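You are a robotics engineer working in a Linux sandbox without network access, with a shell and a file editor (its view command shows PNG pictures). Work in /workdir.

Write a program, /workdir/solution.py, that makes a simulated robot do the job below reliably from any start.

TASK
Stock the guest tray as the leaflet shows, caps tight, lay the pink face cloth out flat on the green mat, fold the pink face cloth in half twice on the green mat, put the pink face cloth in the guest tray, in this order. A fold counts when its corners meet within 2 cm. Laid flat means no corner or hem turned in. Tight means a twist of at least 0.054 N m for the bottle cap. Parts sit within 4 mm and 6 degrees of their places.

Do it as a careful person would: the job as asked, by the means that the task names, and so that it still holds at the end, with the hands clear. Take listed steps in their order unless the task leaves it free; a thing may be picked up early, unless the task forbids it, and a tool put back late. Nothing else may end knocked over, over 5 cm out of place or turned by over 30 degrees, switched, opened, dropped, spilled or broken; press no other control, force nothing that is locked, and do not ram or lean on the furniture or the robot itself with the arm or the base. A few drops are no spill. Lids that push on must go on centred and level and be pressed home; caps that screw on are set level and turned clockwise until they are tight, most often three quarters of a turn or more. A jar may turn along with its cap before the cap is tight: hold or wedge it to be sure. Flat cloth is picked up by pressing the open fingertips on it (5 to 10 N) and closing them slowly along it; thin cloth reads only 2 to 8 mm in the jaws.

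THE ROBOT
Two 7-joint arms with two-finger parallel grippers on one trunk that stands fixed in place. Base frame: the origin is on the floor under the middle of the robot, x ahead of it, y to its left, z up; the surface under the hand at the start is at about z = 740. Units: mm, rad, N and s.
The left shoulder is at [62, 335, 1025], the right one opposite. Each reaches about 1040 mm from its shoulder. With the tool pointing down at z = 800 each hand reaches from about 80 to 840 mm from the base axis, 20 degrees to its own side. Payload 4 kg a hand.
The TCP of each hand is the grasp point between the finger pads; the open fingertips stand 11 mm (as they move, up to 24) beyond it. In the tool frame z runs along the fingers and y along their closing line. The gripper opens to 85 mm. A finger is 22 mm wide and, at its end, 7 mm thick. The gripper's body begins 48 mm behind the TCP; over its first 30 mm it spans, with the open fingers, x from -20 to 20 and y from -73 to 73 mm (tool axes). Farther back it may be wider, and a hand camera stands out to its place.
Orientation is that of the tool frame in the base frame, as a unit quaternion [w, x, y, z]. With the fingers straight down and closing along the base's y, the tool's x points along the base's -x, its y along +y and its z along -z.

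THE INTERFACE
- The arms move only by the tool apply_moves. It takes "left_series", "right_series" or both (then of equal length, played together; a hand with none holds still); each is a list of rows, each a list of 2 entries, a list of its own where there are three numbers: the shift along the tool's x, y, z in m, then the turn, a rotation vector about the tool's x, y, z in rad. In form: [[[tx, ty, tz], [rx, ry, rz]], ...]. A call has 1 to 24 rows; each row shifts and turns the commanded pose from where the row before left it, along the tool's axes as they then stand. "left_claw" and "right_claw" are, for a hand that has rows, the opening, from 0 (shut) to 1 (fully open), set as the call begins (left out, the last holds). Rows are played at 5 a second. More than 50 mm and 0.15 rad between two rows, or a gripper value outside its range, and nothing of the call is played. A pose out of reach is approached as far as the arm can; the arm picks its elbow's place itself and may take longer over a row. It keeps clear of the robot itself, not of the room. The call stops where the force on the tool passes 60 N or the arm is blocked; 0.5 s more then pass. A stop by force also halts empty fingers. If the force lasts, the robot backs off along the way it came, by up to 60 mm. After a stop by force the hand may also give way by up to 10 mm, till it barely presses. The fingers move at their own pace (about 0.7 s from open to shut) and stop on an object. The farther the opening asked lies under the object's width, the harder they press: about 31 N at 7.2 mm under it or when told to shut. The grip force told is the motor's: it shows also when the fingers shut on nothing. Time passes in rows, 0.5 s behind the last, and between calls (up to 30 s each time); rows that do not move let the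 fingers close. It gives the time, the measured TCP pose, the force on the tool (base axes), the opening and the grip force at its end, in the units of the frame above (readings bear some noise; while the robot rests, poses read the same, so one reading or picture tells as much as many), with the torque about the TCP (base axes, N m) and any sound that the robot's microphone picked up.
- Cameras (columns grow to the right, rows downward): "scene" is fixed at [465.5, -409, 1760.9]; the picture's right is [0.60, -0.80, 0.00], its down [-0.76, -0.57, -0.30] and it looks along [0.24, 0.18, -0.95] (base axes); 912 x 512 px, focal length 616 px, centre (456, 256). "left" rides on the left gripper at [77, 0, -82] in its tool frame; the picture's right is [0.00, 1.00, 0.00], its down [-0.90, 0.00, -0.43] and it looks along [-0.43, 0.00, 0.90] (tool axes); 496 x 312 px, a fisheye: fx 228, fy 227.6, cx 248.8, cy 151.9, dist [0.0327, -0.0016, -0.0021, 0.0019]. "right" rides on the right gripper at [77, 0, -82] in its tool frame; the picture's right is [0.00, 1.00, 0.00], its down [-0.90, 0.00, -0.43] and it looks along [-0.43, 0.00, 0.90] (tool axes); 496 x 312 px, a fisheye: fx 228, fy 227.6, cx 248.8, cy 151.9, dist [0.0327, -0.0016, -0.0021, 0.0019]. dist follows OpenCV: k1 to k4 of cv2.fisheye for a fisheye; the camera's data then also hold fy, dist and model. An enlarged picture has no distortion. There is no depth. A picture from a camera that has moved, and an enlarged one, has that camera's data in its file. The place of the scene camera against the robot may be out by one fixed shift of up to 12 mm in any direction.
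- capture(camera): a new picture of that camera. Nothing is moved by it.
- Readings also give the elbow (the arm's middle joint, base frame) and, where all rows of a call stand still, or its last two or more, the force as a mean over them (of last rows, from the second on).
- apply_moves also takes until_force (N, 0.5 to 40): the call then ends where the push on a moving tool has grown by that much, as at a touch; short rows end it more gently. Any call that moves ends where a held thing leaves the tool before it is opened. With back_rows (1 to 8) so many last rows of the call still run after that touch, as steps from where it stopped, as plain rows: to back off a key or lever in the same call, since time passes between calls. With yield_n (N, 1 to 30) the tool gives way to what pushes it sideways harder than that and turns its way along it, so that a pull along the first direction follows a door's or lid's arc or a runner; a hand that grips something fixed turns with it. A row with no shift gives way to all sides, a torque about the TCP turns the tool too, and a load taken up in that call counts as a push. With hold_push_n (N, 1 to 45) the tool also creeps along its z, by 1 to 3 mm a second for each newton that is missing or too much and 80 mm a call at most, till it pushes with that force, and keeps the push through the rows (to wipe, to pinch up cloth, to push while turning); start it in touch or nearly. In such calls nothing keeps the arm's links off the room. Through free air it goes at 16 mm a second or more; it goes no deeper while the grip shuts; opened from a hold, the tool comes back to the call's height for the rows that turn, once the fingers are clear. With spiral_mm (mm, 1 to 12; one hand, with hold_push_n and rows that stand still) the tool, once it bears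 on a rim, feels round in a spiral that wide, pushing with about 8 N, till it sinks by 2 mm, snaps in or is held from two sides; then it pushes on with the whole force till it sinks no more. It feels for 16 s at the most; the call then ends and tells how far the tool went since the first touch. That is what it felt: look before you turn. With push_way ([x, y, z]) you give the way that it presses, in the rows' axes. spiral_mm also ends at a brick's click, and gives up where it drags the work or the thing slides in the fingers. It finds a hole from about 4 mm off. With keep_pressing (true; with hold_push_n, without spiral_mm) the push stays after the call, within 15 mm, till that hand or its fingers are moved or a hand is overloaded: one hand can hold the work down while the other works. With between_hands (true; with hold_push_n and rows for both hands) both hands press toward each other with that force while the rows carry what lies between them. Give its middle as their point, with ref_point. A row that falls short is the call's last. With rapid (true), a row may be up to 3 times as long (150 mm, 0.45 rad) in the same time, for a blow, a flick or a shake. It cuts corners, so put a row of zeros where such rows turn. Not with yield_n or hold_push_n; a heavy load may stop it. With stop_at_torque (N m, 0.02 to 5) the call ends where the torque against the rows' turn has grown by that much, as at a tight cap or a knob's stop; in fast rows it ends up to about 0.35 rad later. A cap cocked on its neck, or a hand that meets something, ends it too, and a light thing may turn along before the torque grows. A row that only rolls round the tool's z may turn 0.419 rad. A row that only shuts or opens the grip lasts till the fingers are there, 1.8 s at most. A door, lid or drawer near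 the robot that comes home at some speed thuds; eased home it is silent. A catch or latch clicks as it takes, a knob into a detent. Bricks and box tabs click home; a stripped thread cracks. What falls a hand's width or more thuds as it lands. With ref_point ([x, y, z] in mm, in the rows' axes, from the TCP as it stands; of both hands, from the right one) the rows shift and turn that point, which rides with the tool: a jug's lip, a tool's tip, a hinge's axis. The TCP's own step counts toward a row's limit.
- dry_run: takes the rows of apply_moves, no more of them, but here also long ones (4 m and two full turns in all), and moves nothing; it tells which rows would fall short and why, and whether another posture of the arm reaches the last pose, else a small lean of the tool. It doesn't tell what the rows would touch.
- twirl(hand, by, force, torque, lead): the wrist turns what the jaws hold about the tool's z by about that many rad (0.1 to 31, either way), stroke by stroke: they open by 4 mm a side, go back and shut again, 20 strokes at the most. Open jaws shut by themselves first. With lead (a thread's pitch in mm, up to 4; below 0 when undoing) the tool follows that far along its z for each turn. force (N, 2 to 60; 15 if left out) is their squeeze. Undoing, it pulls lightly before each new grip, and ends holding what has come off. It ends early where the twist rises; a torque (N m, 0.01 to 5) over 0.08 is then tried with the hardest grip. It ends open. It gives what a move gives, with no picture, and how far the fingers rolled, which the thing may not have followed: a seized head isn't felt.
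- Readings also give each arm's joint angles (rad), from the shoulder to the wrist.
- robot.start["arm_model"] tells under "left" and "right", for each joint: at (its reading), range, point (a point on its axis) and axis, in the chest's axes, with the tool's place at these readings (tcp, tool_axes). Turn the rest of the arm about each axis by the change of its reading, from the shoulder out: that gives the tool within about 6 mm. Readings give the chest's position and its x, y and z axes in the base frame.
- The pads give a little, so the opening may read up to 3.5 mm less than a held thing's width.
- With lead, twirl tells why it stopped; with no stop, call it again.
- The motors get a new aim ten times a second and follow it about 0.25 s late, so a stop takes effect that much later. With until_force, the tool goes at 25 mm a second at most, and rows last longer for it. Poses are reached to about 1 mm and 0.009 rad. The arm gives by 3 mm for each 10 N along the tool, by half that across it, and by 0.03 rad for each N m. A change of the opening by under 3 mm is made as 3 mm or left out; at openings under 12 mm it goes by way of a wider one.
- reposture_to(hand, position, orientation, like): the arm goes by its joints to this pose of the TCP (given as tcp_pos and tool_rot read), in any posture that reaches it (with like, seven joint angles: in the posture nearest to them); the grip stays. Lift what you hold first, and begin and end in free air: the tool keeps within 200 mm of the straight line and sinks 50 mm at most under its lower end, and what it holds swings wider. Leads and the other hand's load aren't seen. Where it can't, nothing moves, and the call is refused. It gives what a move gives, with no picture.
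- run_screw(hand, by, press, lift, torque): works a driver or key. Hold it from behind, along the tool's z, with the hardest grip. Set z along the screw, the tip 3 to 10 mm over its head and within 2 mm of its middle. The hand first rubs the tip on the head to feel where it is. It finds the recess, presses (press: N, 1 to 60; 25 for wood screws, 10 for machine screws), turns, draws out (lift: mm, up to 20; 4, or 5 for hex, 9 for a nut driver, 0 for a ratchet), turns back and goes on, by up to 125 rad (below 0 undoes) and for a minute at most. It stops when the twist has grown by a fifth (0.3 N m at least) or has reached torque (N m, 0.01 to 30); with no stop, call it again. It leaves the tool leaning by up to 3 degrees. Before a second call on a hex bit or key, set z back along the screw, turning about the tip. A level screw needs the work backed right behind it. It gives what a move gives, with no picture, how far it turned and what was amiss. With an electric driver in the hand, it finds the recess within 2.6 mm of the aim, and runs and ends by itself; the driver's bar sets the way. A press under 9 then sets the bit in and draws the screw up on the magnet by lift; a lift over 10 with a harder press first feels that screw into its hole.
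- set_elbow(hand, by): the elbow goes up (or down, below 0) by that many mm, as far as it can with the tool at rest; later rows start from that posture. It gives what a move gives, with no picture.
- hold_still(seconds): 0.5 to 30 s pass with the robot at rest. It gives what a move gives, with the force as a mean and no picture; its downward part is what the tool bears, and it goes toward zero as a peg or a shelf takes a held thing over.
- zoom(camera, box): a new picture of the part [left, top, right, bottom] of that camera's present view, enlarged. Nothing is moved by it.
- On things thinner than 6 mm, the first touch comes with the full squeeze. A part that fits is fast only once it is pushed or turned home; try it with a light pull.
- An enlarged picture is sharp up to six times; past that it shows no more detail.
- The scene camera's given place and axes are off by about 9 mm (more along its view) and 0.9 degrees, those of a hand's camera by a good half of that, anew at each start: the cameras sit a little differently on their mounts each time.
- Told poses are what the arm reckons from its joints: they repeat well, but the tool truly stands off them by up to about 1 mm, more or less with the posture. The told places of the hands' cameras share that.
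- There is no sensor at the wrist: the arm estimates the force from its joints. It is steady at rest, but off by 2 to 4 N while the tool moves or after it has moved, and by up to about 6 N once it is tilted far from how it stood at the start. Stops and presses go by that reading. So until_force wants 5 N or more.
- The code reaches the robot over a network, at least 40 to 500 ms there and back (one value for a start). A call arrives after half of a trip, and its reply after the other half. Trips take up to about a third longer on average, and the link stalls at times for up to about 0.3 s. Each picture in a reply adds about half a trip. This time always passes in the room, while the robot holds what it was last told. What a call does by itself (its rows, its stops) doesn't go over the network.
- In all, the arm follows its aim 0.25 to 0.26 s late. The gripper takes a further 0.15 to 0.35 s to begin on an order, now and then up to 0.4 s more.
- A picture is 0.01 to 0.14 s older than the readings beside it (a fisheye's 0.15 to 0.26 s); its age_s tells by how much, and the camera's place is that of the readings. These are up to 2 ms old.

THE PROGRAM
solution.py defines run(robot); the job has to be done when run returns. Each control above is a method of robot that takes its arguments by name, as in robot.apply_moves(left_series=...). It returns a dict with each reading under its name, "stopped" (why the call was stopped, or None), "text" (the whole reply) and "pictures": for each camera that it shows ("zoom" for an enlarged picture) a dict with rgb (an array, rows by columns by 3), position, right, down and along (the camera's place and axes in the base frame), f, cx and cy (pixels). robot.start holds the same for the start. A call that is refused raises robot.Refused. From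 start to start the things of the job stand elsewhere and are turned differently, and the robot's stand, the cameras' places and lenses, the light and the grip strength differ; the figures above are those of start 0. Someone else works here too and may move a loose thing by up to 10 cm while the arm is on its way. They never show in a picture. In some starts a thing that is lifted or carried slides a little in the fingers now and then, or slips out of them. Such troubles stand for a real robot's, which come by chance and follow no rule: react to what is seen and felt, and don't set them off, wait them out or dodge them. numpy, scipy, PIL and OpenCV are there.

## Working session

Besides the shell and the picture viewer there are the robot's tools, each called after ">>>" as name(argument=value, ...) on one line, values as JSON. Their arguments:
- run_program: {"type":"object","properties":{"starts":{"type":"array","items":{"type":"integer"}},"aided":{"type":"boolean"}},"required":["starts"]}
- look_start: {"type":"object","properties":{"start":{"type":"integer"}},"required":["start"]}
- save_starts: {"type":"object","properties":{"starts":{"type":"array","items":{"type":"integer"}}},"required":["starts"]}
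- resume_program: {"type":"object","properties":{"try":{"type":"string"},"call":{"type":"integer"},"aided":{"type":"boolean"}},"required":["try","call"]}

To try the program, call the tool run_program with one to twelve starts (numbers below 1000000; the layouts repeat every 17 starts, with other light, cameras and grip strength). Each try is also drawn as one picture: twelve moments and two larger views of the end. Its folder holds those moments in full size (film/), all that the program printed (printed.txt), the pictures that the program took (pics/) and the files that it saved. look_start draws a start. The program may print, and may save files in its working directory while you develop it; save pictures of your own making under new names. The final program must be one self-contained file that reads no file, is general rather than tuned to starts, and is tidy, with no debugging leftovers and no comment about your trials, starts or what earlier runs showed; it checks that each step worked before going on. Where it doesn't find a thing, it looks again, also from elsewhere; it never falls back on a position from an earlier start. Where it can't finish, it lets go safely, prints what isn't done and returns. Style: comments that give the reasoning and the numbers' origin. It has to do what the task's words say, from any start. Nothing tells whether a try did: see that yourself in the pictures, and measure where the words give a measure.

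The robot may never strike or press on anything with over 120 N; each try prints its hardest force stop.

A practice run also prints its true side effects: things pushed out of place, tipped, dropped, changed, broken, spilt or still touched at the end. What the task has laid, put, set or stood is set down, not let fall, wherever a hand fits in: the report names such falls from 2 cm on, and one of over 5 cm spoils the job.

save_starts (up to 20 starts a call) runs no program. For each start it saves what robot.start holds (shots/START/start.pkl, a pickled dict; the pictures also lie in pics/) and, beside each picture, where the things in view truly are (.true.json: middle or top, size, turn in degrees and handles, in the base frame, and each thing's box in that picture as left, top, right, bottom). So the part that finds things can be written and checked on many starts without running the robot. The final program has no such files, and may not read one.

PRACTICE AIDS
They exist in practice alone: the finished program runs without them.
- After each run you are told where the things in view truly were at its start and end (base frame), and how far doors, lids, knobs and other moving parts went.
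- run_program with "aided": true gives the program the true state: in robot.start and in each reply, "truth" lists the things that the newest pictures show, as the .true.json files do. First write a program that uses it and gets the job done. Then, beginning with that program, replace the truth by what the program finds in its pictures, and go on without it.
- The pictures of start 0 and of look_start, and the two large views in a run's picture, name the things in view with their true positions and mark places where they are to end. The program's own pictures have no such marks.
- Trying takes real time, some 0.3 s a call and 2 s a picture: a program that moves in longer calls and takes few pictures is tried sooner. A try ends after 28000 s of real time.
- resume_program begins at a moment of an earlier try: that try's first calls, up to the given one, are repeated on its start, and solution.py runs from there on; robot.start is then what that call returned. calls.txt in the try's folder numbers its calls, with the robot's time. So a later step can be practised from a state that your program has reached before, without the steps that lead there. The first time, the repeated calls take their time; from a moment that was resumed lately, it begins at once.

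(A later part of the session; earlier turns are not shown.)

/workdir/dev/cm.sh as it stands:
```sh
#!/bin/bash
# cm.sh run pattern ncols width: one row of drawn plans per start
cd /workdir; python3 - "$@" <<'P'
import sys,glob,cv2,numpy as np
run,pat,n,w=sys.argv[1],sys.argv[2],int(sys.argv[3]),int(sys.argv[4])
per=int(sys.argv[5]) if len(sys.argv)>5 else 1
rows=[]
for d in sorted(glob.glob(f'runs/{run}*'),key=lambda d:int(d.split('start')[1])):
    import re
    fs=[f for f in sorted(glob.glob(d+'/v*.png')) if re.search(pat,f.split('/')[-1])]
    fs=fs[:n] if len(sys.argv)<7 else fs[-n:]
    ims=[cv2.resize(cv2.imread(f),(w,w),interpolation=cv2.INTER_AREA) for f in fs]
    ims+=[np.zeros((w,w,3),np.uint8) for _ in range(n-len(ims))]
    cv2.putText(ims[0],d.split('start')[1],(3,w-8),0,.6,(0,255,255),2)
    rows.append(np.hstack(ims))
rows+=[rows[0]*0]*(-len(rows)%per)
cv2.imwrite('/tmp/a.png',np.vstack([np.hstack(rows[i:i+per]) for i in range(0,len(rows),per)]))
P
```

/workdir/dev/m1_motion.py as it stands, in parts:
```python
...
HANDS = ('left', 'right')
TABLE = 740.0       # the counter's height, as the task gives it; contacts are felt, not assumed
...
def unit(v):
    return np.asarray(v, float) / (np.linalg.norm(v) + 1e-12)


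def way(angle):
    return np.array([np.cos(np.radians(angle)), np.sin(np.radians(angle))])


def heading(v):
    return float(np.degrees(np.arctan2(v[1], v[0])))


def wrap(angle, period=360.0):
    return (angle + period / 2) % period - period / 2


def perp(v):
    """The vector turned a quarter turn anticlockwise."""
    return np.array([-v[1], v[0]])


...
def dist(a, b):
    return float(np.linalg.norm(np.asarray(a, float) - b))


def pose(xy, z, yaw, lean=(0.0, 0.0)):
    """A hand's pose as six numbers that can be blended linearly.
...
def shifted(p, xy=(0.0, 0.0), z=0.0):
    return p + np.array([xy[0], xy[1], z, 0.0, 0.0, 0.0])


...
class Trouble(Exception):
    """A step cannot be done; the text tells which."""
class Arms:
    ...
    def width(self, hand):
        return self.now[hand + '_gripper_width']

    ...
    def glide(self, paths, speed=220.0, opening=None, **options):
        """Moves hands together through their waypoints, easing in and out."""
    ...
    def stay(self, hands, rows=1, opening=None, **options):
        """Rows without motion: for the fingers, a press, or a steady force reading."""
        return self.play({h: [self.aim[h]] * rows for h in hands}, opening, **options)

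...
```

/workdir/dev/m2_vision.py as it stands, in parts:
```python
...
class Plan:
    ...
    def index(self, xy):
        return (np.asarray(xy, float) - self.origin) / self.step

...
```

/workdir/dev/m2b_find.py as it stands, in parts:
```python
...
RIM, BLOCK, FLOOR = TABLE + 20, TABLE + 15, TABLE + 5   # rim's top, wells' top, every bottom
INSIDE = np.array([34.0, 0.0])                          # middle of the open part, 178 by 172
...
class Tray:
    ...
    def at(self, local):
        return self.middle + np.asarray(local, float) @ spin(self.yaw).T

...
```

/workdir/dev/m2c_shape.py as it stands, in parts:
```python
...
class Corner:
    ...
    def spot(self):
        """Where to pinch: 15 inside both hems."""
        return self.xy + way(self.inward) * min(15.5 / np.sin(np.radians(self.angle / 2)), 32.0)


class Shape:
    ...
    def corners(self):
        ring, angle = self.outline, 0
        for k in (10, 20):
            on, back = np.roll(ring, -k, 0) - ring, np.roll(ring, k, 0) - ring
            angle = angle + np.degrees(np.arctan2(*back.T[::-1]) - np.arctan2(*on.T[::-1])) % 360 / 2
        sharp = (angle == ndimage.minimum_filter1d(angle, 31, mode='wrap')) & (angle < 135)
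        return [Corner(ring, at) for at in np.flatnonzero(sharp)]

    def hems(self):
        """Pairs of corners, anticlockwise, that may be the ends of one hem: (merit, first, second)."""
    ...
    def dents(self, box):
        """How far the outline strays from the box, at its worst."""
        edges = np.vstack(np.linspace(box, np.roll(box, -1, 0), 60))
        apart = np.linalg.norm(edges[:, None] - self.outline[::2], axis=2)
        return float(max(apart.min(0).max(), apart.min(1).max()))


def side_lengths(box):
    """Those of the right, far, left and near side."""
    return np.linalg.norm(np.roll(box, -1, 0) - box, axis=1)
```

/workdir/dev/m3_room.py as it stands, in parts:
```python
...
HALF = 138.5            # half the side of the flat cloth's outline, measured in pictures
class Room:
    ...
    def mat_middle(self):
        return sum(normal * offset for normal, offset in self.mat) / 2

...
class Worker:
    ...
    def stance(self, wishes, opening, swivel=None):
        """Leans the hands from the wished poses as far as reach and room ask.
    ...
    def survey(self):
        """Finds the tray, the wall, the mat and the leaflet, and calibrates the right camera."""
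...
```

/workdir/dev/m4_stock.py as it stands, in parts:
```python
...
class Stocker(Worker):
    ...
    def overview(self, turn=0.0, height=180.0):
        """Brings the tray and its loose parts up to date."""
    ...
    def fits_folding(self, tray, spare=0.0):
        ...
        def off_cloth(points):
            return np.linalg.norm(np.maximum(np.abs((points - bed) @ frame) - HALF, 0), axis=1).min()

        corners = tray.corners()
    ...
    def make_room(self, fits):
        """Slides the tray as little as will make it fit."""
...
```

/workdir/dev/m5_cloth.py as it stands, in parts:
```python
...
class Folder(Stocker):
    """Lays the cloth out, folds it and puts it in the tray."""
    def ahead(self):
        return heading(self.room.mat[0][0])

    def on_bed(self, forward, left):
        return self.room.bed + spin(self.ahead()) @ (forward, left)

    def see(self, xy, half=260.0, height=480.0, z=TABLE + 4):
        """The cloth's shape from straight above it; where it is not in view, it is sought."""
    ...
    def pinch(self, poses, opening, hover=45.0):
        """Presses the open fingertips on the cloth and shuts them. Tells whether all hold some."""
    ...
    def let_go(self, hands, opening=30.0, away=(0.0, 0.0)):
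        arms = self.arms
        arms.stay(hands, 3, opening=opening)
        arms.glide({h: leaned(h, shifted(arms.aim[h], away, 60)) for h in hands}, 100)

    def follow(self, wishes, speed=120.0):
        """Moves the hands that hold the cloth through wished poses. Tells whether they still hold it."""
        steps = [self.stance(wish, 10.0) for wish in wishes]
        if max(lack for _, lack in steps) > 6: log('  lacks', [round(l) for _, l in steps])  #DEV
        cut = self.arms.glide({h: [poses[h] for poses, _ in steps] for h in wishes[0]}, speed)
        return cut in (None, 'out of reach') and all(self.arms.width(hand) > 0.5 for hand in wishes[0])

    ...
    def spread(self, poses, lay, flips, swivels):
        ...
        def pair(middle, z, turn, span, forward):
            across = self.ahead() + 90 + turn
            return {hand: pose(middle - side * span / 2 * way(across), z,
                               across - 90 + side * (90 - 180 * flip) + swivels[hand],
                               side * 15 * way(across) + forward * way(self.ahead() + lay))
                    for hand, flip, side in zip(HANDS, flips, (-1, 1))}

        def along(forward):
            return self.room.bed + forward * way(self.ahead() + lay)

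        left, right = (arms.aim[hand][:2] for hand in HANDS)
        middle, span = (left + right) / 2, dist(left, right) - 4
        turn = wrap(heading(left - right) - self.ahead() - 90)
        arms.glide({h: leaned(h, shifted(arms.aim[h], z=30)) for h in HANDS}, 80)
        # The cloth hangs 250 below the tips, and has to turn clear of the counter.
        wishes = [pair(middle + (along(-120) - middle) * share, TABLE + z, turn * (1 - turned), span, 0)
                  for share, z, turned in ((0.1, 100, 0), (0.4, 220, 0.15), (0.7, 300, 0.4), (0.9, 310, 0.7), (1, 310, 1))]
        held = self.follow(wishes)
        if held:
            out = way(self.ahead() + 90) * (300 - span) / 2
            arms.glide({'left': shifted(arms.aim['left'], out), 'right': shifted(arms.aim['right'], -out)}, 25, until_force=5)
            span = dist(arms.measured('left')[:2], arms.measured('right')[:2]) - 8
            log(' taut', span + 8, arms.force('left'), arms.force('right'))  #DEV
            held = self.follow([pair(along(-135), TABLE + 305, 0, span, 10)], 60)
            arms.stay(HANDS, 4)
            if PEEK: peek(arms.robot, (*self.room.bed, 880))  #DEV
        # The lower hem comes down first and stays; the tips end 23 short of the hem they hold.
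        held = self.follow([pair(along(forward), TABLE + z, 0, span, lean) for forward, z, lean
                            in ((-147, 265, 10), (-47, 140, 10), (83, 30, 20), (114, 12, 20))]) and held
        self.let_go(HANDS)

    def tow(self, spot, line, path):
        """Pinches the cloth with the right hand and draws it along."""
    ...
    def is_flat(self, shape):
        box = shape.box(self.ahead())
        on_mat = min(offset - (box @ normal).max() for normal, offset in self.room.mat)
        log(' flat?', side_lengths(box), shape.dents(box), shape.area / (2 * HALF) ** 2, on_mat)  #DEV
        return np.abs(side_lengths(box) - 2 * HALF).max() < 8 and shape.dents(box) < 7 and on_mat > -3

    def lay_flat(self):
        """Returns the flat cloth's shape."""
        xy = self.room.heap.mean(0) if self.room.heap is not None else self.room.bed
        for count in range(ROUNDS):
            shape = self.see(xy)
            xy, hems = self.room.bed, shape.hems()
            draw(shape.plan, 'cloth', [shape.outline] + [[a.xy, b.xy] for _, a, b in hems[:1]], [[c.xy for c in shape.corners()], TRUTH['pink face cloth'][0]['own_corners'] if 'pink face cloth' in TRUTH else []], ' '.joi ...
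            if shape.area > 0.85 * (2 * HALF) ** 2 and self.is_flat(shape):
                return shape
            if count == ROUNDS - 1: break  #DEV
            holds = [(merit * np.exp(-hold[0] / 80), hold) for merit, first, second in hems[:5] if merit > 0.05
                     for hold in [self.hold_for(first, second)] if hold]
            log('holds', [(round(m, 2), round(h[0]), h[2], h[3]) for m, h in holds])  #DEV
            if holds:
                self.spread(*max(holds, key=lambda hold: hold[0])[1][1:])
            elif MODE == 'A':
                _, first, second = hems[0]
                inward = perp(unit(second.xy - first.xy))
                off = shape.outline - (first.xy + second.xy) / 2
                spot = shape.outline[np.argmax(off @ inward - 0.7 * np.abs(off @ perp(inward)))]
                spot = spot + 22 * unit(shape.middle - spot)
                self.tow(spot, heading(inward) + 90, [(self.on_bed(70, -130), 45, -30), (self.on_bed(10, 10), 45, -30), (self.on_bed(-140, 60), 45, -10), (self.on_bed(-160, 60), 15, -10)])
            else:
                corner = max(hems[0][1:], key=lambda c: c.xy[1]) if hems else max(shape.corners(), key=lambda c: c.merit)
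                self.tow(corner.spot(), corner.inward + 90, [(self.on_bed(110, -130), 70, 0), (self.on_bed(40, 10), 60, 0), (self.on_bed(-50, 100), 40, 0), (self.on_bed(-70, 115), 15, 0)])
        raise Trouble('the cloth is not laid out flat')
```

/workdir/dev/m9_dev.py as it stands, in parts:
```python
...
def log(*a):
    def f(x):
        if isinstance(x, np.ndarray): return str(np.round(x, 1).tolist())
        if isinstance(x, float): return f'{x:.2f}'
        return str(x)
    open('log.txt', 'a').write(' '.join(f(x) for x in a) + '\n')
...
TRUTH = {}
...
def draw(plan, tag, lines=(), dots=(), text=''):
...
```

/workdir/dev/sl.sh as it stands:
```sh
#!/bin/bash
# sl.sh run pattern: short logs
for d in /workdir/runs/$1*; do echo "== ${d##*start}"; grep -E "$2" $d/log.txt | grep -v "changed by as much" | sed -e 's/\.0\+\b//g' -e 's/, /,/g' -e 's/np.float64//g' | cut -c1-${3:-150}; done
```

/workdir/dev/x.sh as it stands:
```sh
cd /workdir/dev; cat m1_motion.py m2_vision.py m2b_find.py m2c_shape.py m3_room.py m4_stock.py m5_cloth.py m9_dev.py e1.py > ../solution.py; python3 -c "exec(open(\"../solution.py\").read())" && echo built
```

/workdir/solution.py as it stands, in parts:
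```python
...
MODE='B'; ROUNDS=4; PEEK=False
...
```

View /tmp/a.png

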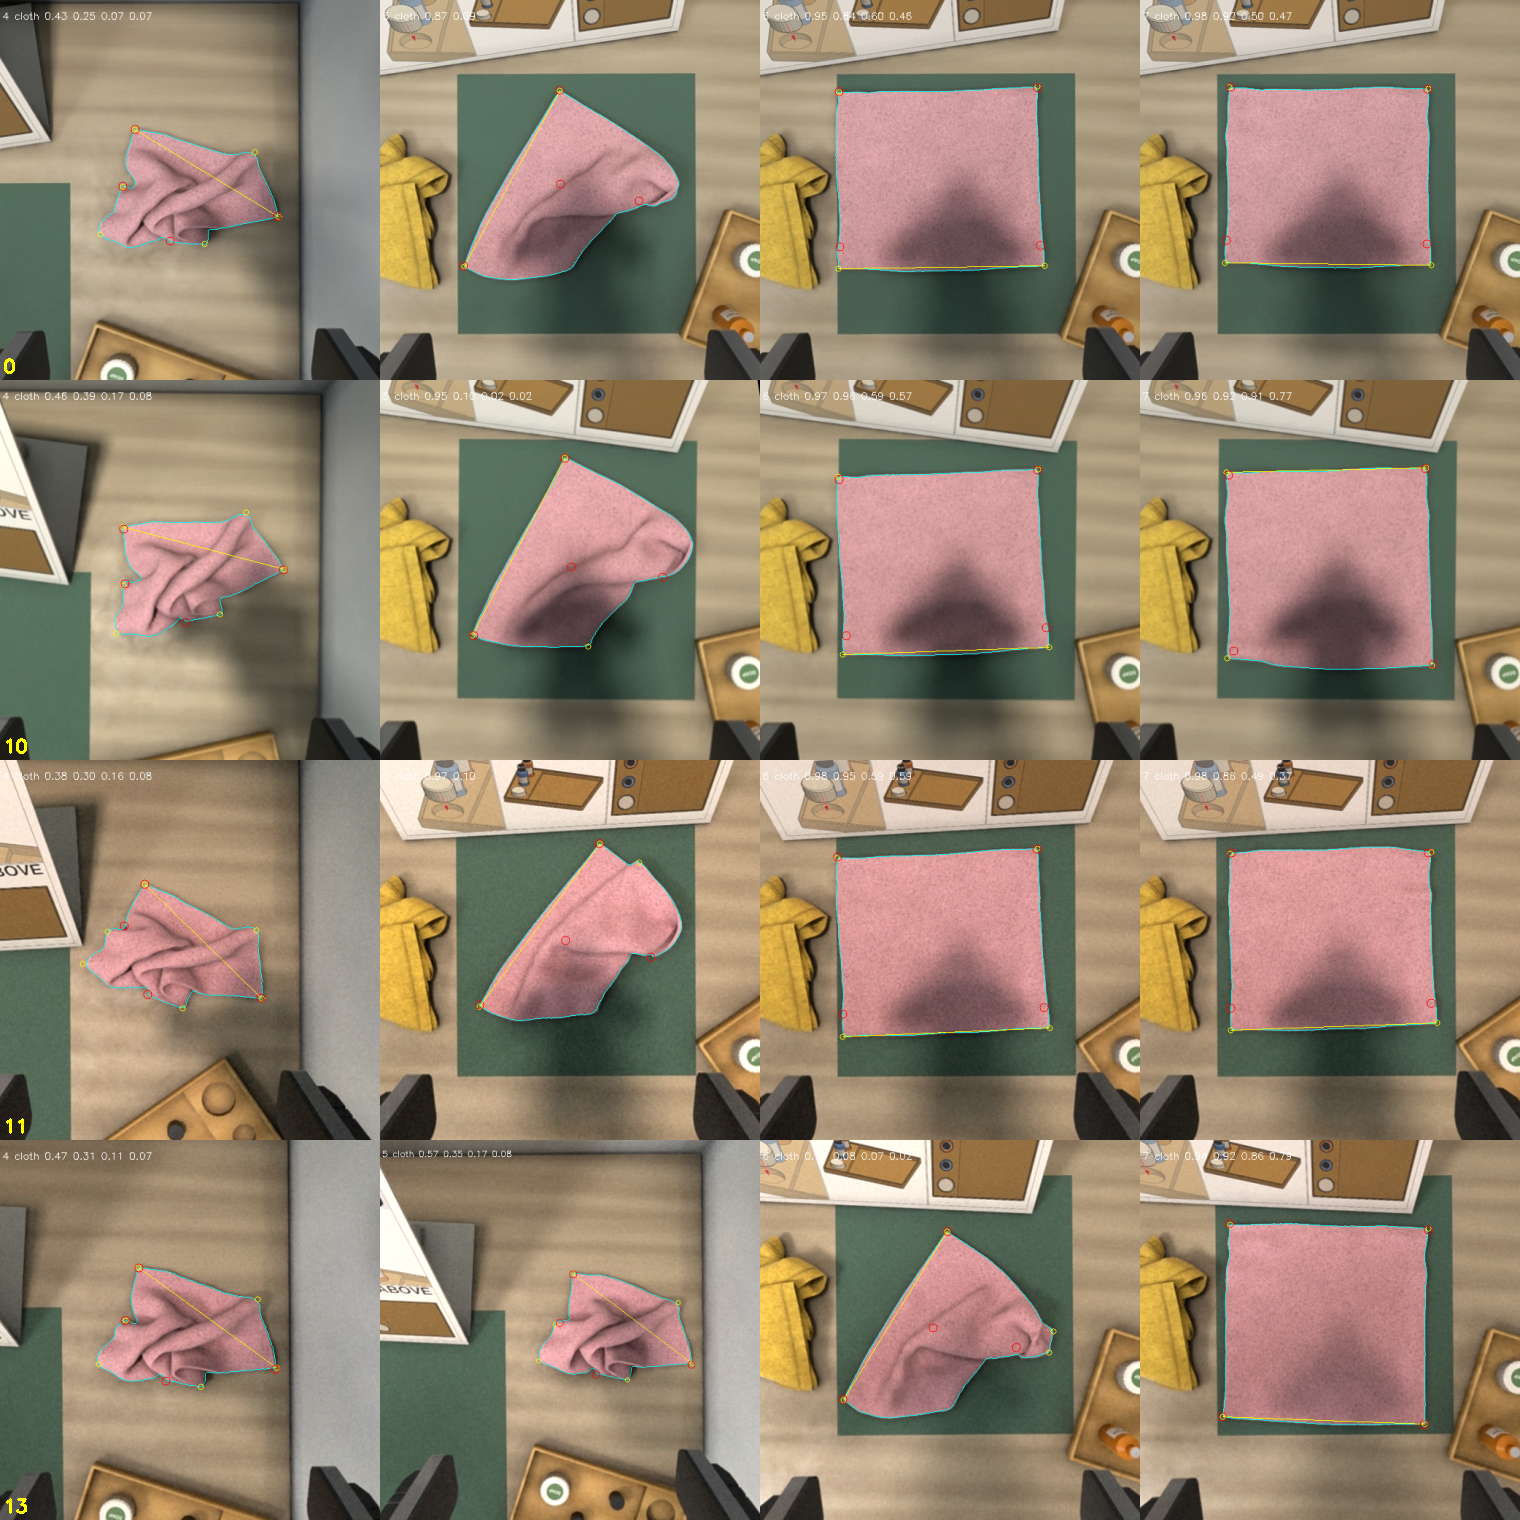

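```bash
cd /workdir/dev; python3 - <<'E'
s=open('m5_cloth.py').read()
s=s.replace("""        def along(forward):
            return self.room.bed + forward * way(self.ahead() + lay)
""","""        def along(forward):     # a lay toward the robot starts short of the leaflet
            return self.room.bed + (forward + (60 if lay else 0)) * way(self.ahead() + lay)
""")
s=s.replace("middle + (along(-120) - middle) * share","middle + (along(-200) - middle) * share")
s=s.replace("held = self.follow([pair(along(-135), TABLE + 305, 0, span, 10)], 60)","held = self.follow([pair(along(-235), TABLE + 300, 0, span, 10)], 60)")
s=s.replace("in ((-147, 265, 10), (-47, 140, 10), (83, 30, 20), (114, 12, 20))]","in ((-190, 260, 10), (-60, 150, 10), (70, 35, 20), (114, 12, 20))]")
a=s.index("            elif MODE == 'A':"); b=s.index("        raise Trouble('the cloth is not laid out flat')")
s=s[:a]+"""            else:
                corner = max(hems[0][1:], key=lambda c: c.xy[1]) if hems else max(shape.corners(), key=lambda c: c.merit)
                self.tow(corner.spot(), corner.inward + 90, [(self.on_bed(110, -130), 70, 0), (self.on_bed(40, 10), 60, 0), (self.on_bed(-50, 100), 40, 0), (self.on_bed(-70, 115), 15, 0)])
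"""+s[b:]
s=s.replace("np.abs(side_lengths(box) - 2 * HALF).max() < 8","np.abs(side_lengths(box) - 2 * HALF).max() < 10")
s+='''
    # ---- folding

    def edge_wish(self, edge, inward, yaw, opening, gap, thick, lean):
        """The pose for taking an edge: one fingertip on the mat this far outside, one on the cloth."""
        tilt = np.degrees(np.arcsin(thick / opening))
        return pose(edge + inward * (opening / 2 - gap), TABLE + thick / 2, yaw, lean * way(yaw) + tilt * inward)

    def fold_first(self, box):
        """Takes the near hem by both corners over to the far one."""
        arms = self.arms
        ends = {'left': (box[3], box[2], -1), 'right': (box[0], box[1], 1)}
        across = unit(box[3] - box[0])
        wishes = {hand: self.edge_wish(near + 16 * side * across, perp(-across), heading(side * across), 30, 5, 4, 15)
                  for hand, (near, _, side) in ends.items()}
        poses, lack = self.stance(wishes, 30.0, swivel=10.0)
        log('fold1', lack, box)  #DEV
        if not self.pinch(poses, 30.0):
            return self.let_go(HANDS)
        first = {hand: arms.aim[hand].copy() for hand in HANDS}
        arms.glide({h: shifted(p, 8 * perp(-across), 25) for h, p in first.items()}, 60)
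        travel = {}
        for hand, (near, far, _) in ends.items():
            travel[hand] = far - near - (10 + (27 if arms.width(hand) > 2.9 else 8)) * unit(far - near) + SHEAR * across
        log(' widths', arms.width('left'), arms.width('right'))  #DEV
        self.follow([{h: pose(p[:2] + share * travel[h], TABLE + z, p[3], p[4:]) for h, p in first.items()}
                     for share, z in ((0.2, 80), (0.52, 110), (0.82, 70), (0.96, 30), (1, 16))])
        log(' tips', arms.aim['left'], arms.aim['right'], arms.width('left'), arms.width('right'))  #DEV
        self.let_go(HANDS)

    def fold_second(self, box):
        """Takes the right end by its middle over to the left one."""
        arms = self.arms
        edge, goal = (0.47 * box[0] + 0.53 * box[1]), (0.47 * box[3] + 0.53 * box[2])
        inward = perp(unit(box[1] - box[0]))
        wish = self.edge_wish(edge, inward, heading(inward) - 90, 36, 3, 8, 10)
        poses, lack = self.stance({'right': wish}, 36.0, swivel=5.0)
        log('fold2', lack, box)  #DEV
        if not self.pinch(poses, 36.0):
            return self.let_go(['right'])
        first = arms.aim['right'].copy()
        travel = goal - edge - 48 * inward
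        turn = wrap(heading(box[2] - box[3]) - heading(box[1] - box[0]))
        tilt = first[4:] @ inward
        self.follow([{'right': pose(first[:2] + share * travel, TABLE + z, first[3] + share * turn,
                                    first[4:] - share * (25 + tilt) * inward)}
                     for share, z in ((0.03, 30), (0.2, 80), (0.5, 110), (0.8, 80), (0.96, 50), (1, 35))])
        log(' tips', arms.aim['right'], arms.width('right'))  #DEV
        self.let_go(['right'], away=20 * inward)

    def stow(self, box):
        """Takes the folded cloth by its last fold and lays it in the tray, that fold leading."""
        arms, tray = self.arms, self.room.tray
        edge, inward = (box[0] + box[1]) / 2, perp(unit(box[1] - box[0]))
        wish = self.edge_wish(edge, inward, heading(inward) - 90, 55, 3, 14, 10)
        poses, lack = self.stance({'right': wish}, 55.0, swivel=5.0)
        middle = tray.at(INSIDE)
        options = []
        for lead in tray.yaw + np.arange(0, 360, 90):
            yaw = poses['right'][3] + wrap(lead - heading(-inward))
            wishes = [{'right': pose(middle + forward * way(lead), FLOOR + z, yaw, 10 * way(yaw) + 12 * -way(lead))}
                      for forward, z in ((-85, 190), (-85, 145), (-40, 80), (20, 25), (38, 15))]
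            ends = self.stance(wishes[-1], 50.0)
            options.append((ends[1] * 10 + dist(ends[0]['right'][4:], wishes[-1]['right'][4:]) + abs(yaw) / 30, lead, wishes))
        _, lead, wishes = min(options, key=lambda option: option[0])
        log('stow', lack, box, [round(o[0]) for o in options], lead - tray.yaw)  #DEV
        if not self.pinch(poses, 55.0):
            return self.let_go(['right'])
        first = arms.aim['right'].copy()
        lifts = [{'right': pose(first[:2] + forward * inward, TABLE + z, first[3], first[4:])}
                 for forward, z in ((10, 45), (70, 155), (70, 195))]
        self.follow(lifts + wishes[:1])
        arms.stay(['right'], 3)
        self.follow(wishes[1:], 100)
        log(' tips', arms.aim['right'], arms.width('right'))  #DEV
        self.let_go(['right'], 50.0, 5 * way(lead))
'''
open('m5_cloth.py','w').write(s)
s=open('m4_stock.py').read()
s=s.replace("""            return np.linalg.norm(np.maximum(np.abs((points - bed) @ frame) - HALF, 0), axis=1).min()
""","""            off = (points - bed) @ frame
            return np.linalg.norm(off - np.clip(off, (-HALF - 55, -HALF), HALF), axis=1).min()
""")
open('m4_stock.py','w').write(s)
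E
cat > e1.py <<'E'
ROUNDS=7; PEEK=False; SHEAR=8
def show(w,shape,tag):
    box=shape.box(w.ahead())
    c=np.array(TRUTH['pink face cloth'][0]['own_corners'])
    draw(shape.plan,tag,[shape.outline,box],[[],c])
    log(tag,side_lengths(box),shape.dents(box),'C',c)
    return box
def run(robot):
    w=Folder(robot); room=w.room
    w.survey()
    log('bed',room.bed-room.mat_middle(),room.mat_middle())
    try:
        w.overview()
        w.make_room(w.fits_folding)
        box=show(w,w.lay_flat(),'F0')
        w.fold_first(box)
        box=show(w,w.see(w.on_bed(70,0),200,400,TABLE+8),'F1')
        w.fold_second(box)
        box=show(w,w.see(w.on_bed(70,70),140,330,TABLE+12),'F2')
    except Trouble as e: print(e)
E
bash x.sh
```

```text
built
```

>>> run_program(starts=[0,10,11,13,1,2,3,5], aided=true)

```text
start 0: the program ran to its end; ended at 226 s after 111 calls; force stops 0; side effects: none; picture: runs/028_start0/film.png
truly, at the start (base frame, mm): guest tray middle [530.0, -300.0, 750.0], turned 70.0 degrees; little shampoo bottle middle [514.0, -206.0, 780.0], turned 70.0 degrees; little lotion bottle middle [481.0, -299.0, 780.0], turned 70.0 degrees; round soap middle [595.0, -240.0, 757.0], turned 70.0 degrees; bottle cap middle [539.0, -273.0, 753.0], turned 70.0 degrees; bottle cap middle [570.0, -335.0, 753.0], turned 70.0 degrees; pink face cloth middle [792.0, -425.0, 761.0], its own corners [[814.0, -353.0, 744.0], [739.0, -418.0, 743.0], [773.0, -565.0, 743.0], [892.0, -370.0, 744.0]], 33% lying open; green mat top [640.0, -115.0, 740.0], turned -90.0 degrees; guest tray inside top [541.0, -268.0, 745.0], turned 70.0 degrees; yellow t-shirt middle [624.0, 154.0, 763.0], its own corners (two of the hem, then the upper outer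 ends) [[535.0, 135.0, 742.0], [605.0, 76.0, 755.0], [679.0, 67.0, 751.0], [589.0, 256.0, 741.0]], the middle of its top edge [731.0, 122.0, 754.0], 24% lying open
truly, at the end (base frame, mm): guest tray middle [480.0, -419.0, 750.0], turned 70.0 degrees; little shampoo bottle middle [466.0, -325.0, 780.0], turned 70.0 degrees; little lotion bottle middle [431.0, -418.0, 780.0], turned 70.0 degrees; round soap middle [546.0, -360.0, 757.0], turned 70.0 degrees; bottle cap middle [490.0, -392.0, 753.0], turned 70.0 degrees; bottle cap middle [520.0, -455.0, 753.0], turned 70.0 degrees; pink face cloth middle [736.0, -24.0, 753.0], its own corners [[801.0, 52.0, 748.0], [802.0, 42.0, 754.0], [788.0, 29.0, 763.0], [801.0, 41.0, 743.0]], 27% lying open; green mat top [640.0, -115.0, 740.0], turned -90.0 degrees; guest tray inside top [492.0, -387.0, 745.0], turned 70.0 degrees; yellow t-shirt middle [624.0, 154.0, 763.0], its own corners (two of the hem, then the upper outer ends) [[535.0, 135.0, 742.0], [605.0, 76.0, 755.0], [679.0, 67.0, 751.0], [589.0, 256.0, 741.0]], the middle of its top edge [731.0, 122.0, 754.0], 24% lying open; guest tray leaflet middle [942.0, -33.0, 873.0], turned -82.0 degrees; folded blue t-shirt middle [611.0, 394.0, 770.0], turned -89.0 degrees; folded blue t-shirt middle [607.0, 387.0, 750.0], turned -91.0 degrees

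start 10: the program ran to its end; ended at 181 s after 93 calls; force stops 0; side effects: none; picture: runs/028_start10/film.png
truly, at the start (base frame, mm): guest tray middle [485.0, -407.0, 750.0], turned 104.0 degrees; little shampoo bottle middle [420.0, -338.0, 780.0], turned 104.0 degrees; little lotion bottle middle [444.0, -434.0, 780.0], turned 104.0 degrees; round soap middle [505.0, -321.0, 757.0], turned 104.0 degrees; bottle cap middle [478.0, -380.0, 753.0], turned 104.0 degrees; bottle cap middle [538.0, -414.0, 753.0], turned 104.0 degrees; pink face cloth middle [806.0, -405.0, 762.0], its own corners [[806.0, -327.0, 746.0], [753.0, -410.0, 743.0], [825.0, -544.0, 743.0], [881.0, -325.0, 744.0]], 33% lying open; green mat top [640.0, -115.0, 740.0], turned -90.0 degrees; guest tray inside top [476.0, -374.0, 745.0], turned 104.0 degrees; yellow t-shirt middle [624.0, 155.0, 763.0], its own corners (two of the hem, then the upper outer ends) [[535.0, 135.0, 742.0], [605.0, 76.0, 755.0], [679.0, 67.0, 751.0], [589.0, 256.0, 741.0]], the middle of its top edge [731.0, 122.0, 754.0], 24% lying open
truly, at the end (base frame, mm): guest tray middle [484.0, -425.0, 750.0], turned 103.0 degrees; little shampoo bottle middle [420.0, -354.0, 780.0], turned 103.0 degrees; little lotion bottle middle [443.0, -451.0, 780.0], turned 103.0 degrees; round soap middle [506.0, -339.0, 757.0], turned 103.0 degrees; bottle cap middle [477.0, -397.0, 753.0], turned 103.0 degrees; bottle cap middle [537.0, -433.0, 753.0], turned 103.0 degrees; pink face cloth middle [709.0, -19.0, 754.0], its own corners [[776.0, 45.0, 744.0], [782.0, 51.0, 748.0], [761.0, 52.0, 767.0], [764.0, 36.0, 743.0]], 26% lying open; green mat top [640.0, -115.0, 740.0], turned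 -90.0 degrees; guest tray inside top [476.0, -392.0, 745.0], turned 103.0 degrees; yellow t-shirt middle [624.0, 155.0, 763.0], its own corners (two of the hem, then the upper outer ends) [[535.0, 135.0, 742.0], [605.0, 76.0, 755.0], [679.0, 67.0, 751.0], [589.0, 256.0, 741.0]], the middle of its top edge [731.0, 122.0, 754.0], 24% lying open; guest tray leaflet middle [923.0, -54.0, 873.0], turned -97.0 degrees; folded blue t-shirt middle [611.0, 394.0, 770.0], turned -89.0 degrees; folded blue t-shirt middle [607.0, 387.0, 750.0], turned -91.0 degrees

start 11: the program ran to its end; ended at 211 s after 103 calls; force stops 0; side effects: none; picture: runs/028_start11/film.png
truly, at the start (base frame, mm): guest tray middle [555.0, -536.0, 750.0], turned 124.0 degrees; little shampoo bottle middle [470.0, -494.0, 780.0], turned 124.0 degrees; little lotion bottle middle [526.0, -575.0, 780.0], turned 124.0 degrees; round soap middle [545.0, -449.0, 757.0], turned 124.0 degrees; bottle cap middle [539.0, -513.0, 753.0], turned 124.0 degrees; bottle cap middle [607.0, -524.0, 753.0], turned 124.0 degrees; pink face cloth middle [838.0, -513.0, 762.0], its own corners [[884.0, -456.0, 745.0], [790.0, -488.0, 743.0], [785.0, -643.0, 743.0], [941.0, -484.0, 744.0]], 33% lying open; green mat top [690.0, -215.0, 740.0], turned -90.0 degrees; guest tray inside top [536.0, -509.0, 745.0], turned 124.0 degrees; yellow t-shirt middle [674.0, 54.0, 763.0], its own corners (two of the hem, then the upper outer ends) [[585.0, 35.0, 742.0], [655.0, -24.0, 755.0], [729.0, -33.0, 751.0], [639.0, 156.0, 741.0]], the middle of its top edge [781.0, 22.0, 754.0], 24% lying open
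truly, at the end (base frame, mm): guest tray middle [555.0, -536.0, 750.0], turned 124.0 degrees; little shampoo bottle middle [470.0, -494.0, 780.0], turned 124.0 degrees; little lotion bottle middle [526.0, -575.0, 780.0], turned 124.0 degrees; round soap middle [545.0, -449.0, 757.0], turned 124.0 degrees; bottle cap middle [539.0, -513.0, 753.0], turned 124.0 degrees; bottle cap middle [607.0, -524.0, 753.0], turned 124.0 degrees; pink face cloth middle [749.0, -122.0, 753.0], its own corners [[810.0, -60.0, 743.0], [817.0, -56.0, 747.0], [811.0, -44.0, 751.0], [800.0, -51.0, 762.0]], 27% lying open; green mat top [690.0, -215.0, 740.0], turned -90.0 degrees; guest tray inside top [536.0, -509.0, 745.0], turned 124.0 degrees; yellow t-shirt middle [674.0, 54.0, 763.0], its own corners (two of the hem, then the upper outer ends) [[585.0, 35.0, 742.0], [655.0, -24.0, 755.0], [729.0, -33.0, 751.0], [639.0, 156.0, 741.0]], the middle of its top edge [781.0, 22.0, 754.0], 24% lying open; guest tray leaflet middle [943.0, -184.0, 873.0], turned -87.0 degrees; folded blue t-shirt middle [661.0, 294.0, 770.0], turned -89.0 degrees; folded blue t-shirt middle [657.0, 287.0, 750.0], turned -91.0 degrees

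start 13: the program ran to its end; ended at 244 s after 113 calls; force stops 0; side effects: none; picture: runs/028_start13/film.png
truly, at the start (base frame, mm): guest tray middle [487.0, -390.0, 750.0], turned 56.0 degrees; little shampoo bottle middle [495.0, -295.0, 780.0], turned 56.0 degrees; little lotion bottle middle [440.0, -377.0, 780.0], turned 56.0 degrees; round soap middle [565.0, -348.0, 757.0], turned 56.0 degrees; bottle cap middle [502.0, -367.0, 753.0], turned 56.0 degrees; bottle cap middle [517.0, -434.0, 753.0], turned 56.0 degrees; pink face cloth middle [771.0, -438.0, 761.0], its own corners [[801.0, -369.0, 745.0], [718.0, -425.0, 743.0], [734.0, -575.0, 743.0], [873.0, -388.0, 744.0]], 34% lying open; green mat top [640.0, -115.0, 740.0], turned -90.0 degrees; guest tray inside top [506.0, -362.0, 745.0], turned 56.0 degrees; yellow t-shirt middle [624.0, 154.0, 763.0], its own corners (two of the hem, then the upper outer ends) [[535.0, 135.0, 742.0], [605.0, 76.0, 755.0], [679.0, 67.0, 751.0], [589.0, 256.0, 741.0]], the middle of its top edge [731.0, 122.0, 754.0], 24% lying open
truly, at the end (base frame, mm): guest tray middle [485.0, -431.0, 750.0], turned 33.0 degrees; little shampoo bottle middle [530.0, -347.0, 780.0], turned 33.0 degrees; little lotion bottle middle [447.0, -401.0, 780.0], turned 33.0 degrees; round soap middle [573.0, -423.0, 757.0], turned 33.0 degrees; bottle cap middle [509.0, -415.0, 753.0], turned 33.0 degrees; bottle cap middle [496.0, -483.0, 753.0], turned 33.0 degrees; pink face cloth middle [668.0, -19.0, 752.0], its own corners [[732.0, 41.0, 743.0], [736.0, 51.0, 751.0], [726.0, 55.0, 756.0], [718.0, 52.0, 762.0]], 28% lying open; green mat top [640.0, -115.0, 740.0], turned -90.0 degrees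; guest tray inside top [513.0, -412.0, 745.0], turned 33.0 degrees; yellow t-shirt middle [624.0, 154.0, 763.0], its own corners (two of the hem, then the upper outer ends) [[535.0, 135.0, 742.0], [605.0, 76.0, 755.0], [680.0, 67.0, 750.0], [589.0, 256.0, 741.0]], the middle of its top edge [731.0, 122.0, 754.0], 24% lying open; guest tray leaflet middle [873.0, -18.0, 873.0], turned -93.0 degrees; folded blue t-shirt middle [611.0, 394.0, 770.0], turned -89.0 degrees; folded blue t-shirt middle [607.0, 387.0, 750.0], turned -91.0 degrees

start 1: the program ran to its end; ended at 191 s after 97 calls; force stops 0; side effects: none; picture: runs/028_start1/film.png
truly, at the start (base frame, mm): guest tray middle [461.0, -379.0, 750.0], turned -162.0 degrees; little shampoo bottle middle [396.0, -449.0, 780.0], turned -162.0 degrees; little lotion bottle middle [490.0, -418.0, 780.0], turned -162.0 degrees; round soap middle [374.0, -364.0, 757.0], turned -162.0 degrees; bottle cap middle [434.0, -388.0, 753.0], turned -162.0 degrees; bottle cap middle [464.0, -325.0, 753.0], turned -162.0 degrees; pink face cloth middle [770.0, -436.0, 761.0], its own corners [[791.0, -364.0, 743.0], [716.0, -425.0, 743.0], [737.0, -574.0, 743.0], [875.0, -385.0, 744.0]], 35% lying open; green mat top [640.0, -115.0, 740.0], turned -90.0 degrees; guest tray inside top [429.0, -389.0, 745.0], turned -162.0 degrees; yellow t-shirt middle [624.0, 155.0, 763.0], its own corners (two of the hem, then the upper outer ends) [[535.0, 135.0, 742.0], [605.0, 76.0, 755.0], [679.0, 67.0, 751.0], [589.0, 256.0, 741.0]], the middle of its top edge [731.0, 122.0, 754.0], 24% lying open
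truly, at the end (base frame, mm): guest tray middle [463.0, -379.0, 750.0], turned -177.0 degrees; little shampoo bottle middle [382.0, -429.0, 780.0], turned -177.0 degrees; little lotion bottle middle [481.0, -424.0, 780.0], turned -177.0 degrees; round soap middle [383.0, -342.0, 757.0], turned -177.0 degrees; bottle cap middle [435.0, -380.0, 753.0], turned -177.0 degrees; bottle cap middle [480.0, -328.0, 753.0], turned -177.0 degrees; pink face cloth middle [735.0, -20.0, 753.0], its own corners [[802.0, 43.0, 748.0], [807.0, 48.0, 755.0], [799.0, 46.0, 765.0], [798.0, 36.0, 743.0]], 26% lying open; green mat top [640.0, -115.0, 740.0], turned -90.0 degrees; guest tray inside top [429.0, -381.0, 745.0], turned -177.0 degrees; yellow t-shirt middle [624.0, 155.0, 763.0], its own corners (two of the hem, then the upper outer ends) [[535.0, 135.0, 742.0], [605.0, 76.0, 755.0], [679.0, 67.0, 751.0], [589.0, 256.0, 741.0]], the middle of its top edge [731.0, 122.0, 754.0], 24% lying open; guest tray leaflet middle [952.0, -22.0, 873.0], turned -87.0 degrees; folded blue t-shirt middle [611.0, 394.0, 770.0], turned -89.0 degrees; folded blue t-shirt middle [607.0, 387.0, 750.0], turned -91.0 degrees

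start 2: the program ran to its end; ended at 320 s after 152 calls; force stops 0; side effects: none; picture: runs/028_start2/film.png
truly, at the start (base frame, mm): guest tray middle [545.0, -383.0, 750.0], turned 69.0 degrees; little shampoo bottle middle [531.0, -289.0, 780.0], turned 69.0 degrees; little lotion bottle middle [496.0, -382.0, 780.0], turned 69.0 degrees; round soap middle [611.0, -325.0, 757.0], turned 69.0 degrees; bottle cap middle [555.0, -357.0, 753.0], turned 69.0 degrees; bottle cap middle [584.0, -420.0, 753.0], turned 69.0 degrees; pink face cloth middle [850.0, -446.0, 763.0], its own corners [[855.0, -372.0, 745.0], [803.0, -455.0, 743.0], [880.0, -582.0, 743.0], [922.0, -366.0, 744.0]], 32% lying open; green mat top [690.0, -165.0, 740.0], turned -90.0 degrees; guest tray inside top [557.0, -352.0, 745.0], turned 69.0 degrees
truly, at the end (base frame, mm): guest tray middle [506.0, -462.0, 750.0], turned 69.0 degrees; little shampoo bottle middle [494.0, -368.0, 780.0], turned 68.0 degrees; little lotion bottle middle [457.0, -460.0, 780.0], turned 68.0 degrees; round soap middle [573.0, -405.0, 757.0], turned 68.0 degrees; bottle cap middle [516.0, -436.0, 753.0], turned 69.0 degrees; bottle cap middle [545.0, -499.0, 753.0], turned 68.0 degrees; pink face cloth middle [780.0, -86.0, 753.0], its own corners [[846.0, -24.0, 743.0], [836.0, -18.0, 761.0], [847.0, -16.0, 753.0], [836.0, -15.0, 748.0]], 27% lying open; green mat top [690.0, -165.0, 740.0], turned -90.0 degrees; guest tray inside top [518.0, -431.0, 745.0], turned 69.0 degrees; guest tray leaflet middle [967.0, -142.0, 873.0], turned -92.0 degrees; yellow t-shirt middle [674.0, 104.0, 763.0], its own corners (two of the hem, then the upper outer ends) [[585.0, 85.0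, 742.0], [655.0, 26.0, 754.0], [748.0, 13.0, 766.0], [639.0, 206.0, 741.0]], the middle of its top edge [781.0, 72.0, 754.0], 24% lying open; folded blue t-shirt middle [661.0, 344.0, 770.0], turned -89.0 degrees; folded blue t-shirt middle [657.0, 337.0, 750.0], turned -91.0 degrees

start 3: the program ran to its end; ended at 184 s after 91 calls; force stops 0; side effects: none; picture: runs/028_start3/film.png
truly, at the start (base frame, mm): guest tray middle [508.0, -359.0, 750.0], turned -54.0 degrees; little shampoo bottle middle [593.0, -400.0, 780.0], turned -54.0 degrees; little lotion bottle middle [536.0, -319.0, 780.0], turned -54.0 degrees; round soap middle [520.0, -446.0, 757.0], turned -54.0 degrees; bottle cap middle [524.0, -382.0, 753.0], turned -54.0 degrees; bottle cap middle [455.0, -372.0, 753.0], turned -54.0 degrees; pink face cloth middle [772.0, -415.0, 762.0], its own corners [[813.0, -356.0, 746.0], [722.0, -398.0, 743.0], [730.0, -549.0, 743.0], [871.0, -377.0, 744.0]], 32% lying open; green mat top [640.0, -115.0, 740.0], turned -90.0 degrees; guest tray inside top [527.0, -386.0, 745.0], turned -54.0 degrees; yellow t-shirt middle [624.0, 154.0, 763.0], its own corners (two of the hem, then the upper outer ends) [[535.0, 135.0, 742.0], [605.0, 76.0, 755.0], [679.0, 67.0, 751.0], [589.0, 256.0, 741.0]], the middle of its top edge [731.0, 122.0, 754.0], 24% lying open
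truly, at the end (base frame, mm): guest tray middle [477.0, -428.0, 750.0], turned -31.0 degrees; little shampoo bottle middle [572.0, -431.0, 780.0], turned -31.0 degrees; little lotion bottle middle [487.0, -380.0, 780.0], turned -31.0 degrees; round soap middle [523.0, -503.0, 757.0], turned -31.0 degrees; bottle cap middle [501.0, -442.0, 753.0], turned -31.0 degrees; bottle cap middle [434.0, -461.0, 753.0], turned -31.0 degrees; pink face cloth middle [734.0, -30.0, 753.0], its own corners [[798.0, 35.0, 749.0], [801.0, 41.0, 754.0], [799.0, 38.0, 763.0], [798.0, 27.0, 743.0]], 27% lying open; green mat top [640.0, -115.0, 740.0], turned -90.0 degrees; guest tray inside top [506.0, -445.0, 745.0], turned -31.0 degrees; yellow t-shirt middle [624.0, 154.0, 763.0], its own corners (two of the hem, then the upper outer ends) [[535.0, 135.0, 742.0], [605.0, 76.0, 755.0], [679.0, 67.0, 751.0], [589.0, 256.0, 741.0]], the middle of its top edge [731.0, 122.0, 754.0], 24% lying open; guest tray leaflet middle [923.0, 3.0, 873.0], turned -89.0 degrees; folded blue t-shirt middle [611.0, 394.0, 770.0], turned -89.0 degrees; folded blue t-shirt middle [607.0, 387.0, 750.0], turned -91.0 degrees

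start 5: the program ran to its end; ended at 203 s after 92 calls; force stops 0; side effects: none; picture: runs/028_start5/film.png
truly, at the start (base frame, mm): guest tray middle [552.0, -374.0, 750.0], turned -89.0 degrees; little shampoo bottle middle [600.0, -455.0, 780.0], turned -89.0 degrees; little lotion bottle middle [597.0, -356.0, 780.0], turned -89.0 degrees; round soap middle [512.0, -452.0, 757.0], turned -89.0 degrees; bottle cap middle [552.0, -402.0, 753.0], turned -89.0 degrees; bottle cap middle [501.0, -355.0, 753.0], turned -89.0 degrees; pink face cloth middle [756.0, -453.0, 760.0], its own corners [[775.0, -377.0, 747.0], [700.0, -442.0, 743.0], [732.0, -596.0, 743.0], [850.0, -390.0, 744.0]], 35% lying open; green mat top [640.0, -165.0, 740.0], turned -90.0 degrees; guest tray inside top [552.0, -407.0, 745.0], turned -89.0 degrees; yellow t-shirt middle [624.0, 104.0, 763.0], its own corners (two of the hem, then the upper outer ends) [[535.0, 85.0, 742.0], [605.0, 26.0, 755.0], [679.0, 17.0, 751.0], [589.0, 206.0, 741.0]], the middle of its top edge [731.0, 72.0, 754.0], 24% lying open; guest tray leaflet middle [932.0, -58.0, 873.0], turned -101.0 degrees
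truly, at the end (base frame, mm): guest tray middle [551.0, -482.0, 750.0], turned -88.0 degrees; little shampoo bottle middle [599.0, -564.0, 780.0], turned -88.0 degrees; little lotion bottle middle [596.0, -465.0, 780.0], turned -88.0 degrees; round soap middle [512.0, -561.0, 757.0], turned -88.0 degrees; bottle cap middle [552.0, -510.0, 753.0], turned -88.0 degrees; bottle cap middle [500.0, -464.0, 753.0], turned -88.0 degrees; pink face cloth middle [721.0, -69.0, 753.0], its own corners [[791.0, -5.0, 748.0], [792.0, -2.0, 754.0], [781.0, -4.0, 765.0], [786.0, -12.0, 743.0]], 25% lying open; green mat top [640.0, -165.0, 740.0], turned -90.0 degrees; guest tray inside top [552.0, -516.0, 745.0], turned -88.0 degrees; yellow t-shirt middle [624.0, 104.0, 763.0], its own corners (two of the hem, then the upper outer ends) [[535.0, 85.0, 742.0], [605.0, 26.0, 755.0], [679.0, 17.0, 751.0], [589.0, 206.0, 741.0]], the middle of its top edge [731.0, 72.0, 754.0], 24% lying open; guest tray leaflet middle [932.0, -58.0, 873.0], turned -101.0 degrees; folded blue t-shirt middle [611.0, 344.0, 770.0], turned -89.0 degrees; folded blue t-shirt middle [607.0, 337.0, 750.0], turned -91.0 degrees
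```

```bash
cd /workdir; bash dev/sl.sh 028 '^F|tips|widths|flat|lacks|left the' 170;  bash dev/cm.sh 028 '_F' 3 300 2
```

```text
== 0
  ! 84.20 ['stopped in row 4 (right hand): the held thing left the tool; the commanded pose is now the measured one']
 flat? [276.7,276.4,275.9,278.1] 5.10 1 2.30
F0 [276.7,276.4,275.9,278.1] 5.10 C [[521,43,744],[526,-235,743],[798,-228,743],[796,45,743]]
 widths 2.40 2.40
 tips [789.2,30.7,756,-89,8.3,-14.9] [790.3,-188.6,756,90.7,7.5,15.3] 2.40 2.40
F1 [138.5,291.5,139.1,282.2] 12.84 C [[801,58,747],[808,-213,755],[795,-231,743],[801,45,743]]
 tips [745.6,26.8,769.4,2.7,22.1,-15.4] 2.80
F2 [141.2,153,139.3,141.6] 7.25 C [[801,52,748],[802,42,754],[788,29,763],[801,41,743]]
== 1
 flat? [274.6,274.1,273.8,276.5] 5.09 0.98 3.97
F0 [274.6,274.1,273.8,276.5] 5.09 C [[523,45,743],[523,-234,743],[791,-231,743],[798,40,743]]
 widths 3.70 3.10
 tips [772.9,21.6,756,-90.1,8.2,-15.2] [770.3,-192.8,756,89.8,8.1,14.9] 3.70 3.10
F1 [138.3,283,136.8,278.8] 6.84 C [[803,47,752],[794,-223,754],[784,-234,743],[799,41,743]]
 tips [750.6,18.2,768.4,-0.4,21.6,-16] 5.90
F2 [137.2,143,143.1,139.6] 4.34 C [[802,43,748],[807,48,755],[799,46,765],[798,36,743]]
== 10
 flat? [275.6,275.4,275.5,278] 4.88 0.99 1.74
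F0 [275.6,275.4,275.5,278] 4.88 C [[494,34,743],[513,-244,743],[784,-225,743],[768,47,747]]
 widths 3.50 3.10
 tips [748.8,30.6,756,-86.8,9.2,-14.9] [758.4,-188.4,756,92.7,7.4,15.3] 3.50 3.10
F1 [139.9,286.5,136.5,279.8] 11.59 C [[775,52,752],[788,-218,753],[769,-234,743],[764,43,743]]
 tips [724.9,23.2,767.2,3.3,19.6,-18.2] 6.30
F2 [139.5,144.5,142.6,144.5] 7.88 C [[776,45,744],[782,51,748],[761,52,767],[764,36,743]]
== 11
 flat? [275.7,272.9,270.5,278.7] 5.71 0.98 -7.32
 flat? [276.6,275.4,271.3,278.8] 3.80 0.99 5.70
F0 [276.6,275.4,271.3,278.8] 3.80 C [[823,-62,743],[552,-58,744],[548,-336,743],[818,-334,754]]
 widths 3.50 2.90
 tips [796.6,-81,756,-90.3,15.5,-18.8] [816,-297.5,756,89.6,7.9,15.1] 3.50 2.90
F1 [141.4,282.7,133.3,278.6] 5.96 C [[807,-53,743],[813,-51,759],[829,-321,757],[817,-331,747]]
 tips [760.9,-83.2,770.1,3.3,15.6,-21.9] 6.10
F2 [138.5,151.3,140.5,142.8] 5.06 C [[810,-60,743],[817,-56,747],[811,-44,751],[800,-51,762]]
== 13
 flat? [272.9,271.2,266.8,274.5] 5.63 0.96 0.78
 flat? [272.5,271.2,271.4,276.3] 4.69 0.97 1.09
F0 [272.5,271.2,271.4,276.3] 4.69 C [[741,42,743],[470,40,744],[475,-238,744],[750,-227,748]]
 widths 3.10 4.30
 tips [716.1,25.6,756,-88,8.5,-14.7] [724.8,-188,756,92.1,7.9,15.2] 3.10 4.30
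F1 [140.6,286.3,131,275.4] 12.93 C [[730,49,743],[730,57,762],[755,-211,755],[744,-228,746]]
 tips [678.1,21.6,767.3,5.9,14.6,-21.5] 6
F2 [133.7,146.6,146.9,140.4] 9.47 C [[732,41,743],[736,51,751],[726,55,756],[718,52,762]]
== 2
  lacks [0,0,0,8,10]
 flat? [270.7,279.1,272.2,272.4] 5.23 0.98 -9.07
 flat? [273,275.1,275.5,278.1] 3.59 0.99 17.19
F0 [273,275.1,275.5,278.1] 3.59 C [[849,-24,745],[845,-294,749],[576,-295,747],[576,-16,743]]
 widths 3.20 2.90
 tips [824.2,-40.5,756,-89.8,17.4,-18.7] [841.4,-256.9,756,89.7,11.4,15.2] 2.90 2.90
F1 [138.9,283.1,136.9,278.1] 10.83 C [[845,-21,743],[842,-296,745],[855,-280,752],[836,-12,752]]
 tips [791.9,-44.7,767.8,2,22.5,-17.1] 4.30
F2 [137.5,145.2,137.7,139.7] 4.92 C [[846,-24,743],[836,-18,761],[847,-16,753],[836,-15,748]]
== 3
 flat? [271.9,275.1,276.5,278.1] 3.81 0.99 13.59
F0 [271.9,275.1,276.5,278.1] 3.81 C [[520,35,743],[528,-243,744],[795,-241,744],[793,32,744]]
 widths 2.40 2.40
 tips [786.4,17.8,756,-87.6,8.5,-14.4] [790.2,-203.5,756,92,7.5,15] 2.40 2.40
F1 [137.8,278.3,135,280.8] 4.68 C [[795,41,758],[802,-231,754],[798,-241,744],[798,33,743]]
 tips [744.6,8.5,769.1,-0.2,20.3,-17.7] 8.40
F2 [143.6,147.3,138.2,140.6] 4.43 C [[798,35,749],[801,41,754],[799,38,763],[798,27,743]]
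== 5
 flat? [274.1,274.9,274.1,275.9] 4.50 0.98 2.15
F0 [274.1,274.9,274.1,275.9] 4.50 C [[510,-2,743],[507,-281,747],[779,-282,743],[785,-9,743]]
 widths 4 2.30
 tips [760.2,-25.4,756,-90.5,8.2,-15.2] [773.2,-243.1,756,89.3,8.3,14.7] 4 2.30
F1 [136.2,284.5,136.3,276.1] 8.11 C [[789,1,751],[784,-269,749],[770,-284,743],[785,-6,743]]
 tips [734.5,-29.5,768.9,-0.5,16,-20.6] 5.20
F2 [137.2,141.7,138.3,138.1] 3.68 C [[791,-5,748],[792,-2,754],[781,-4,765],[786,-12,743]]
```

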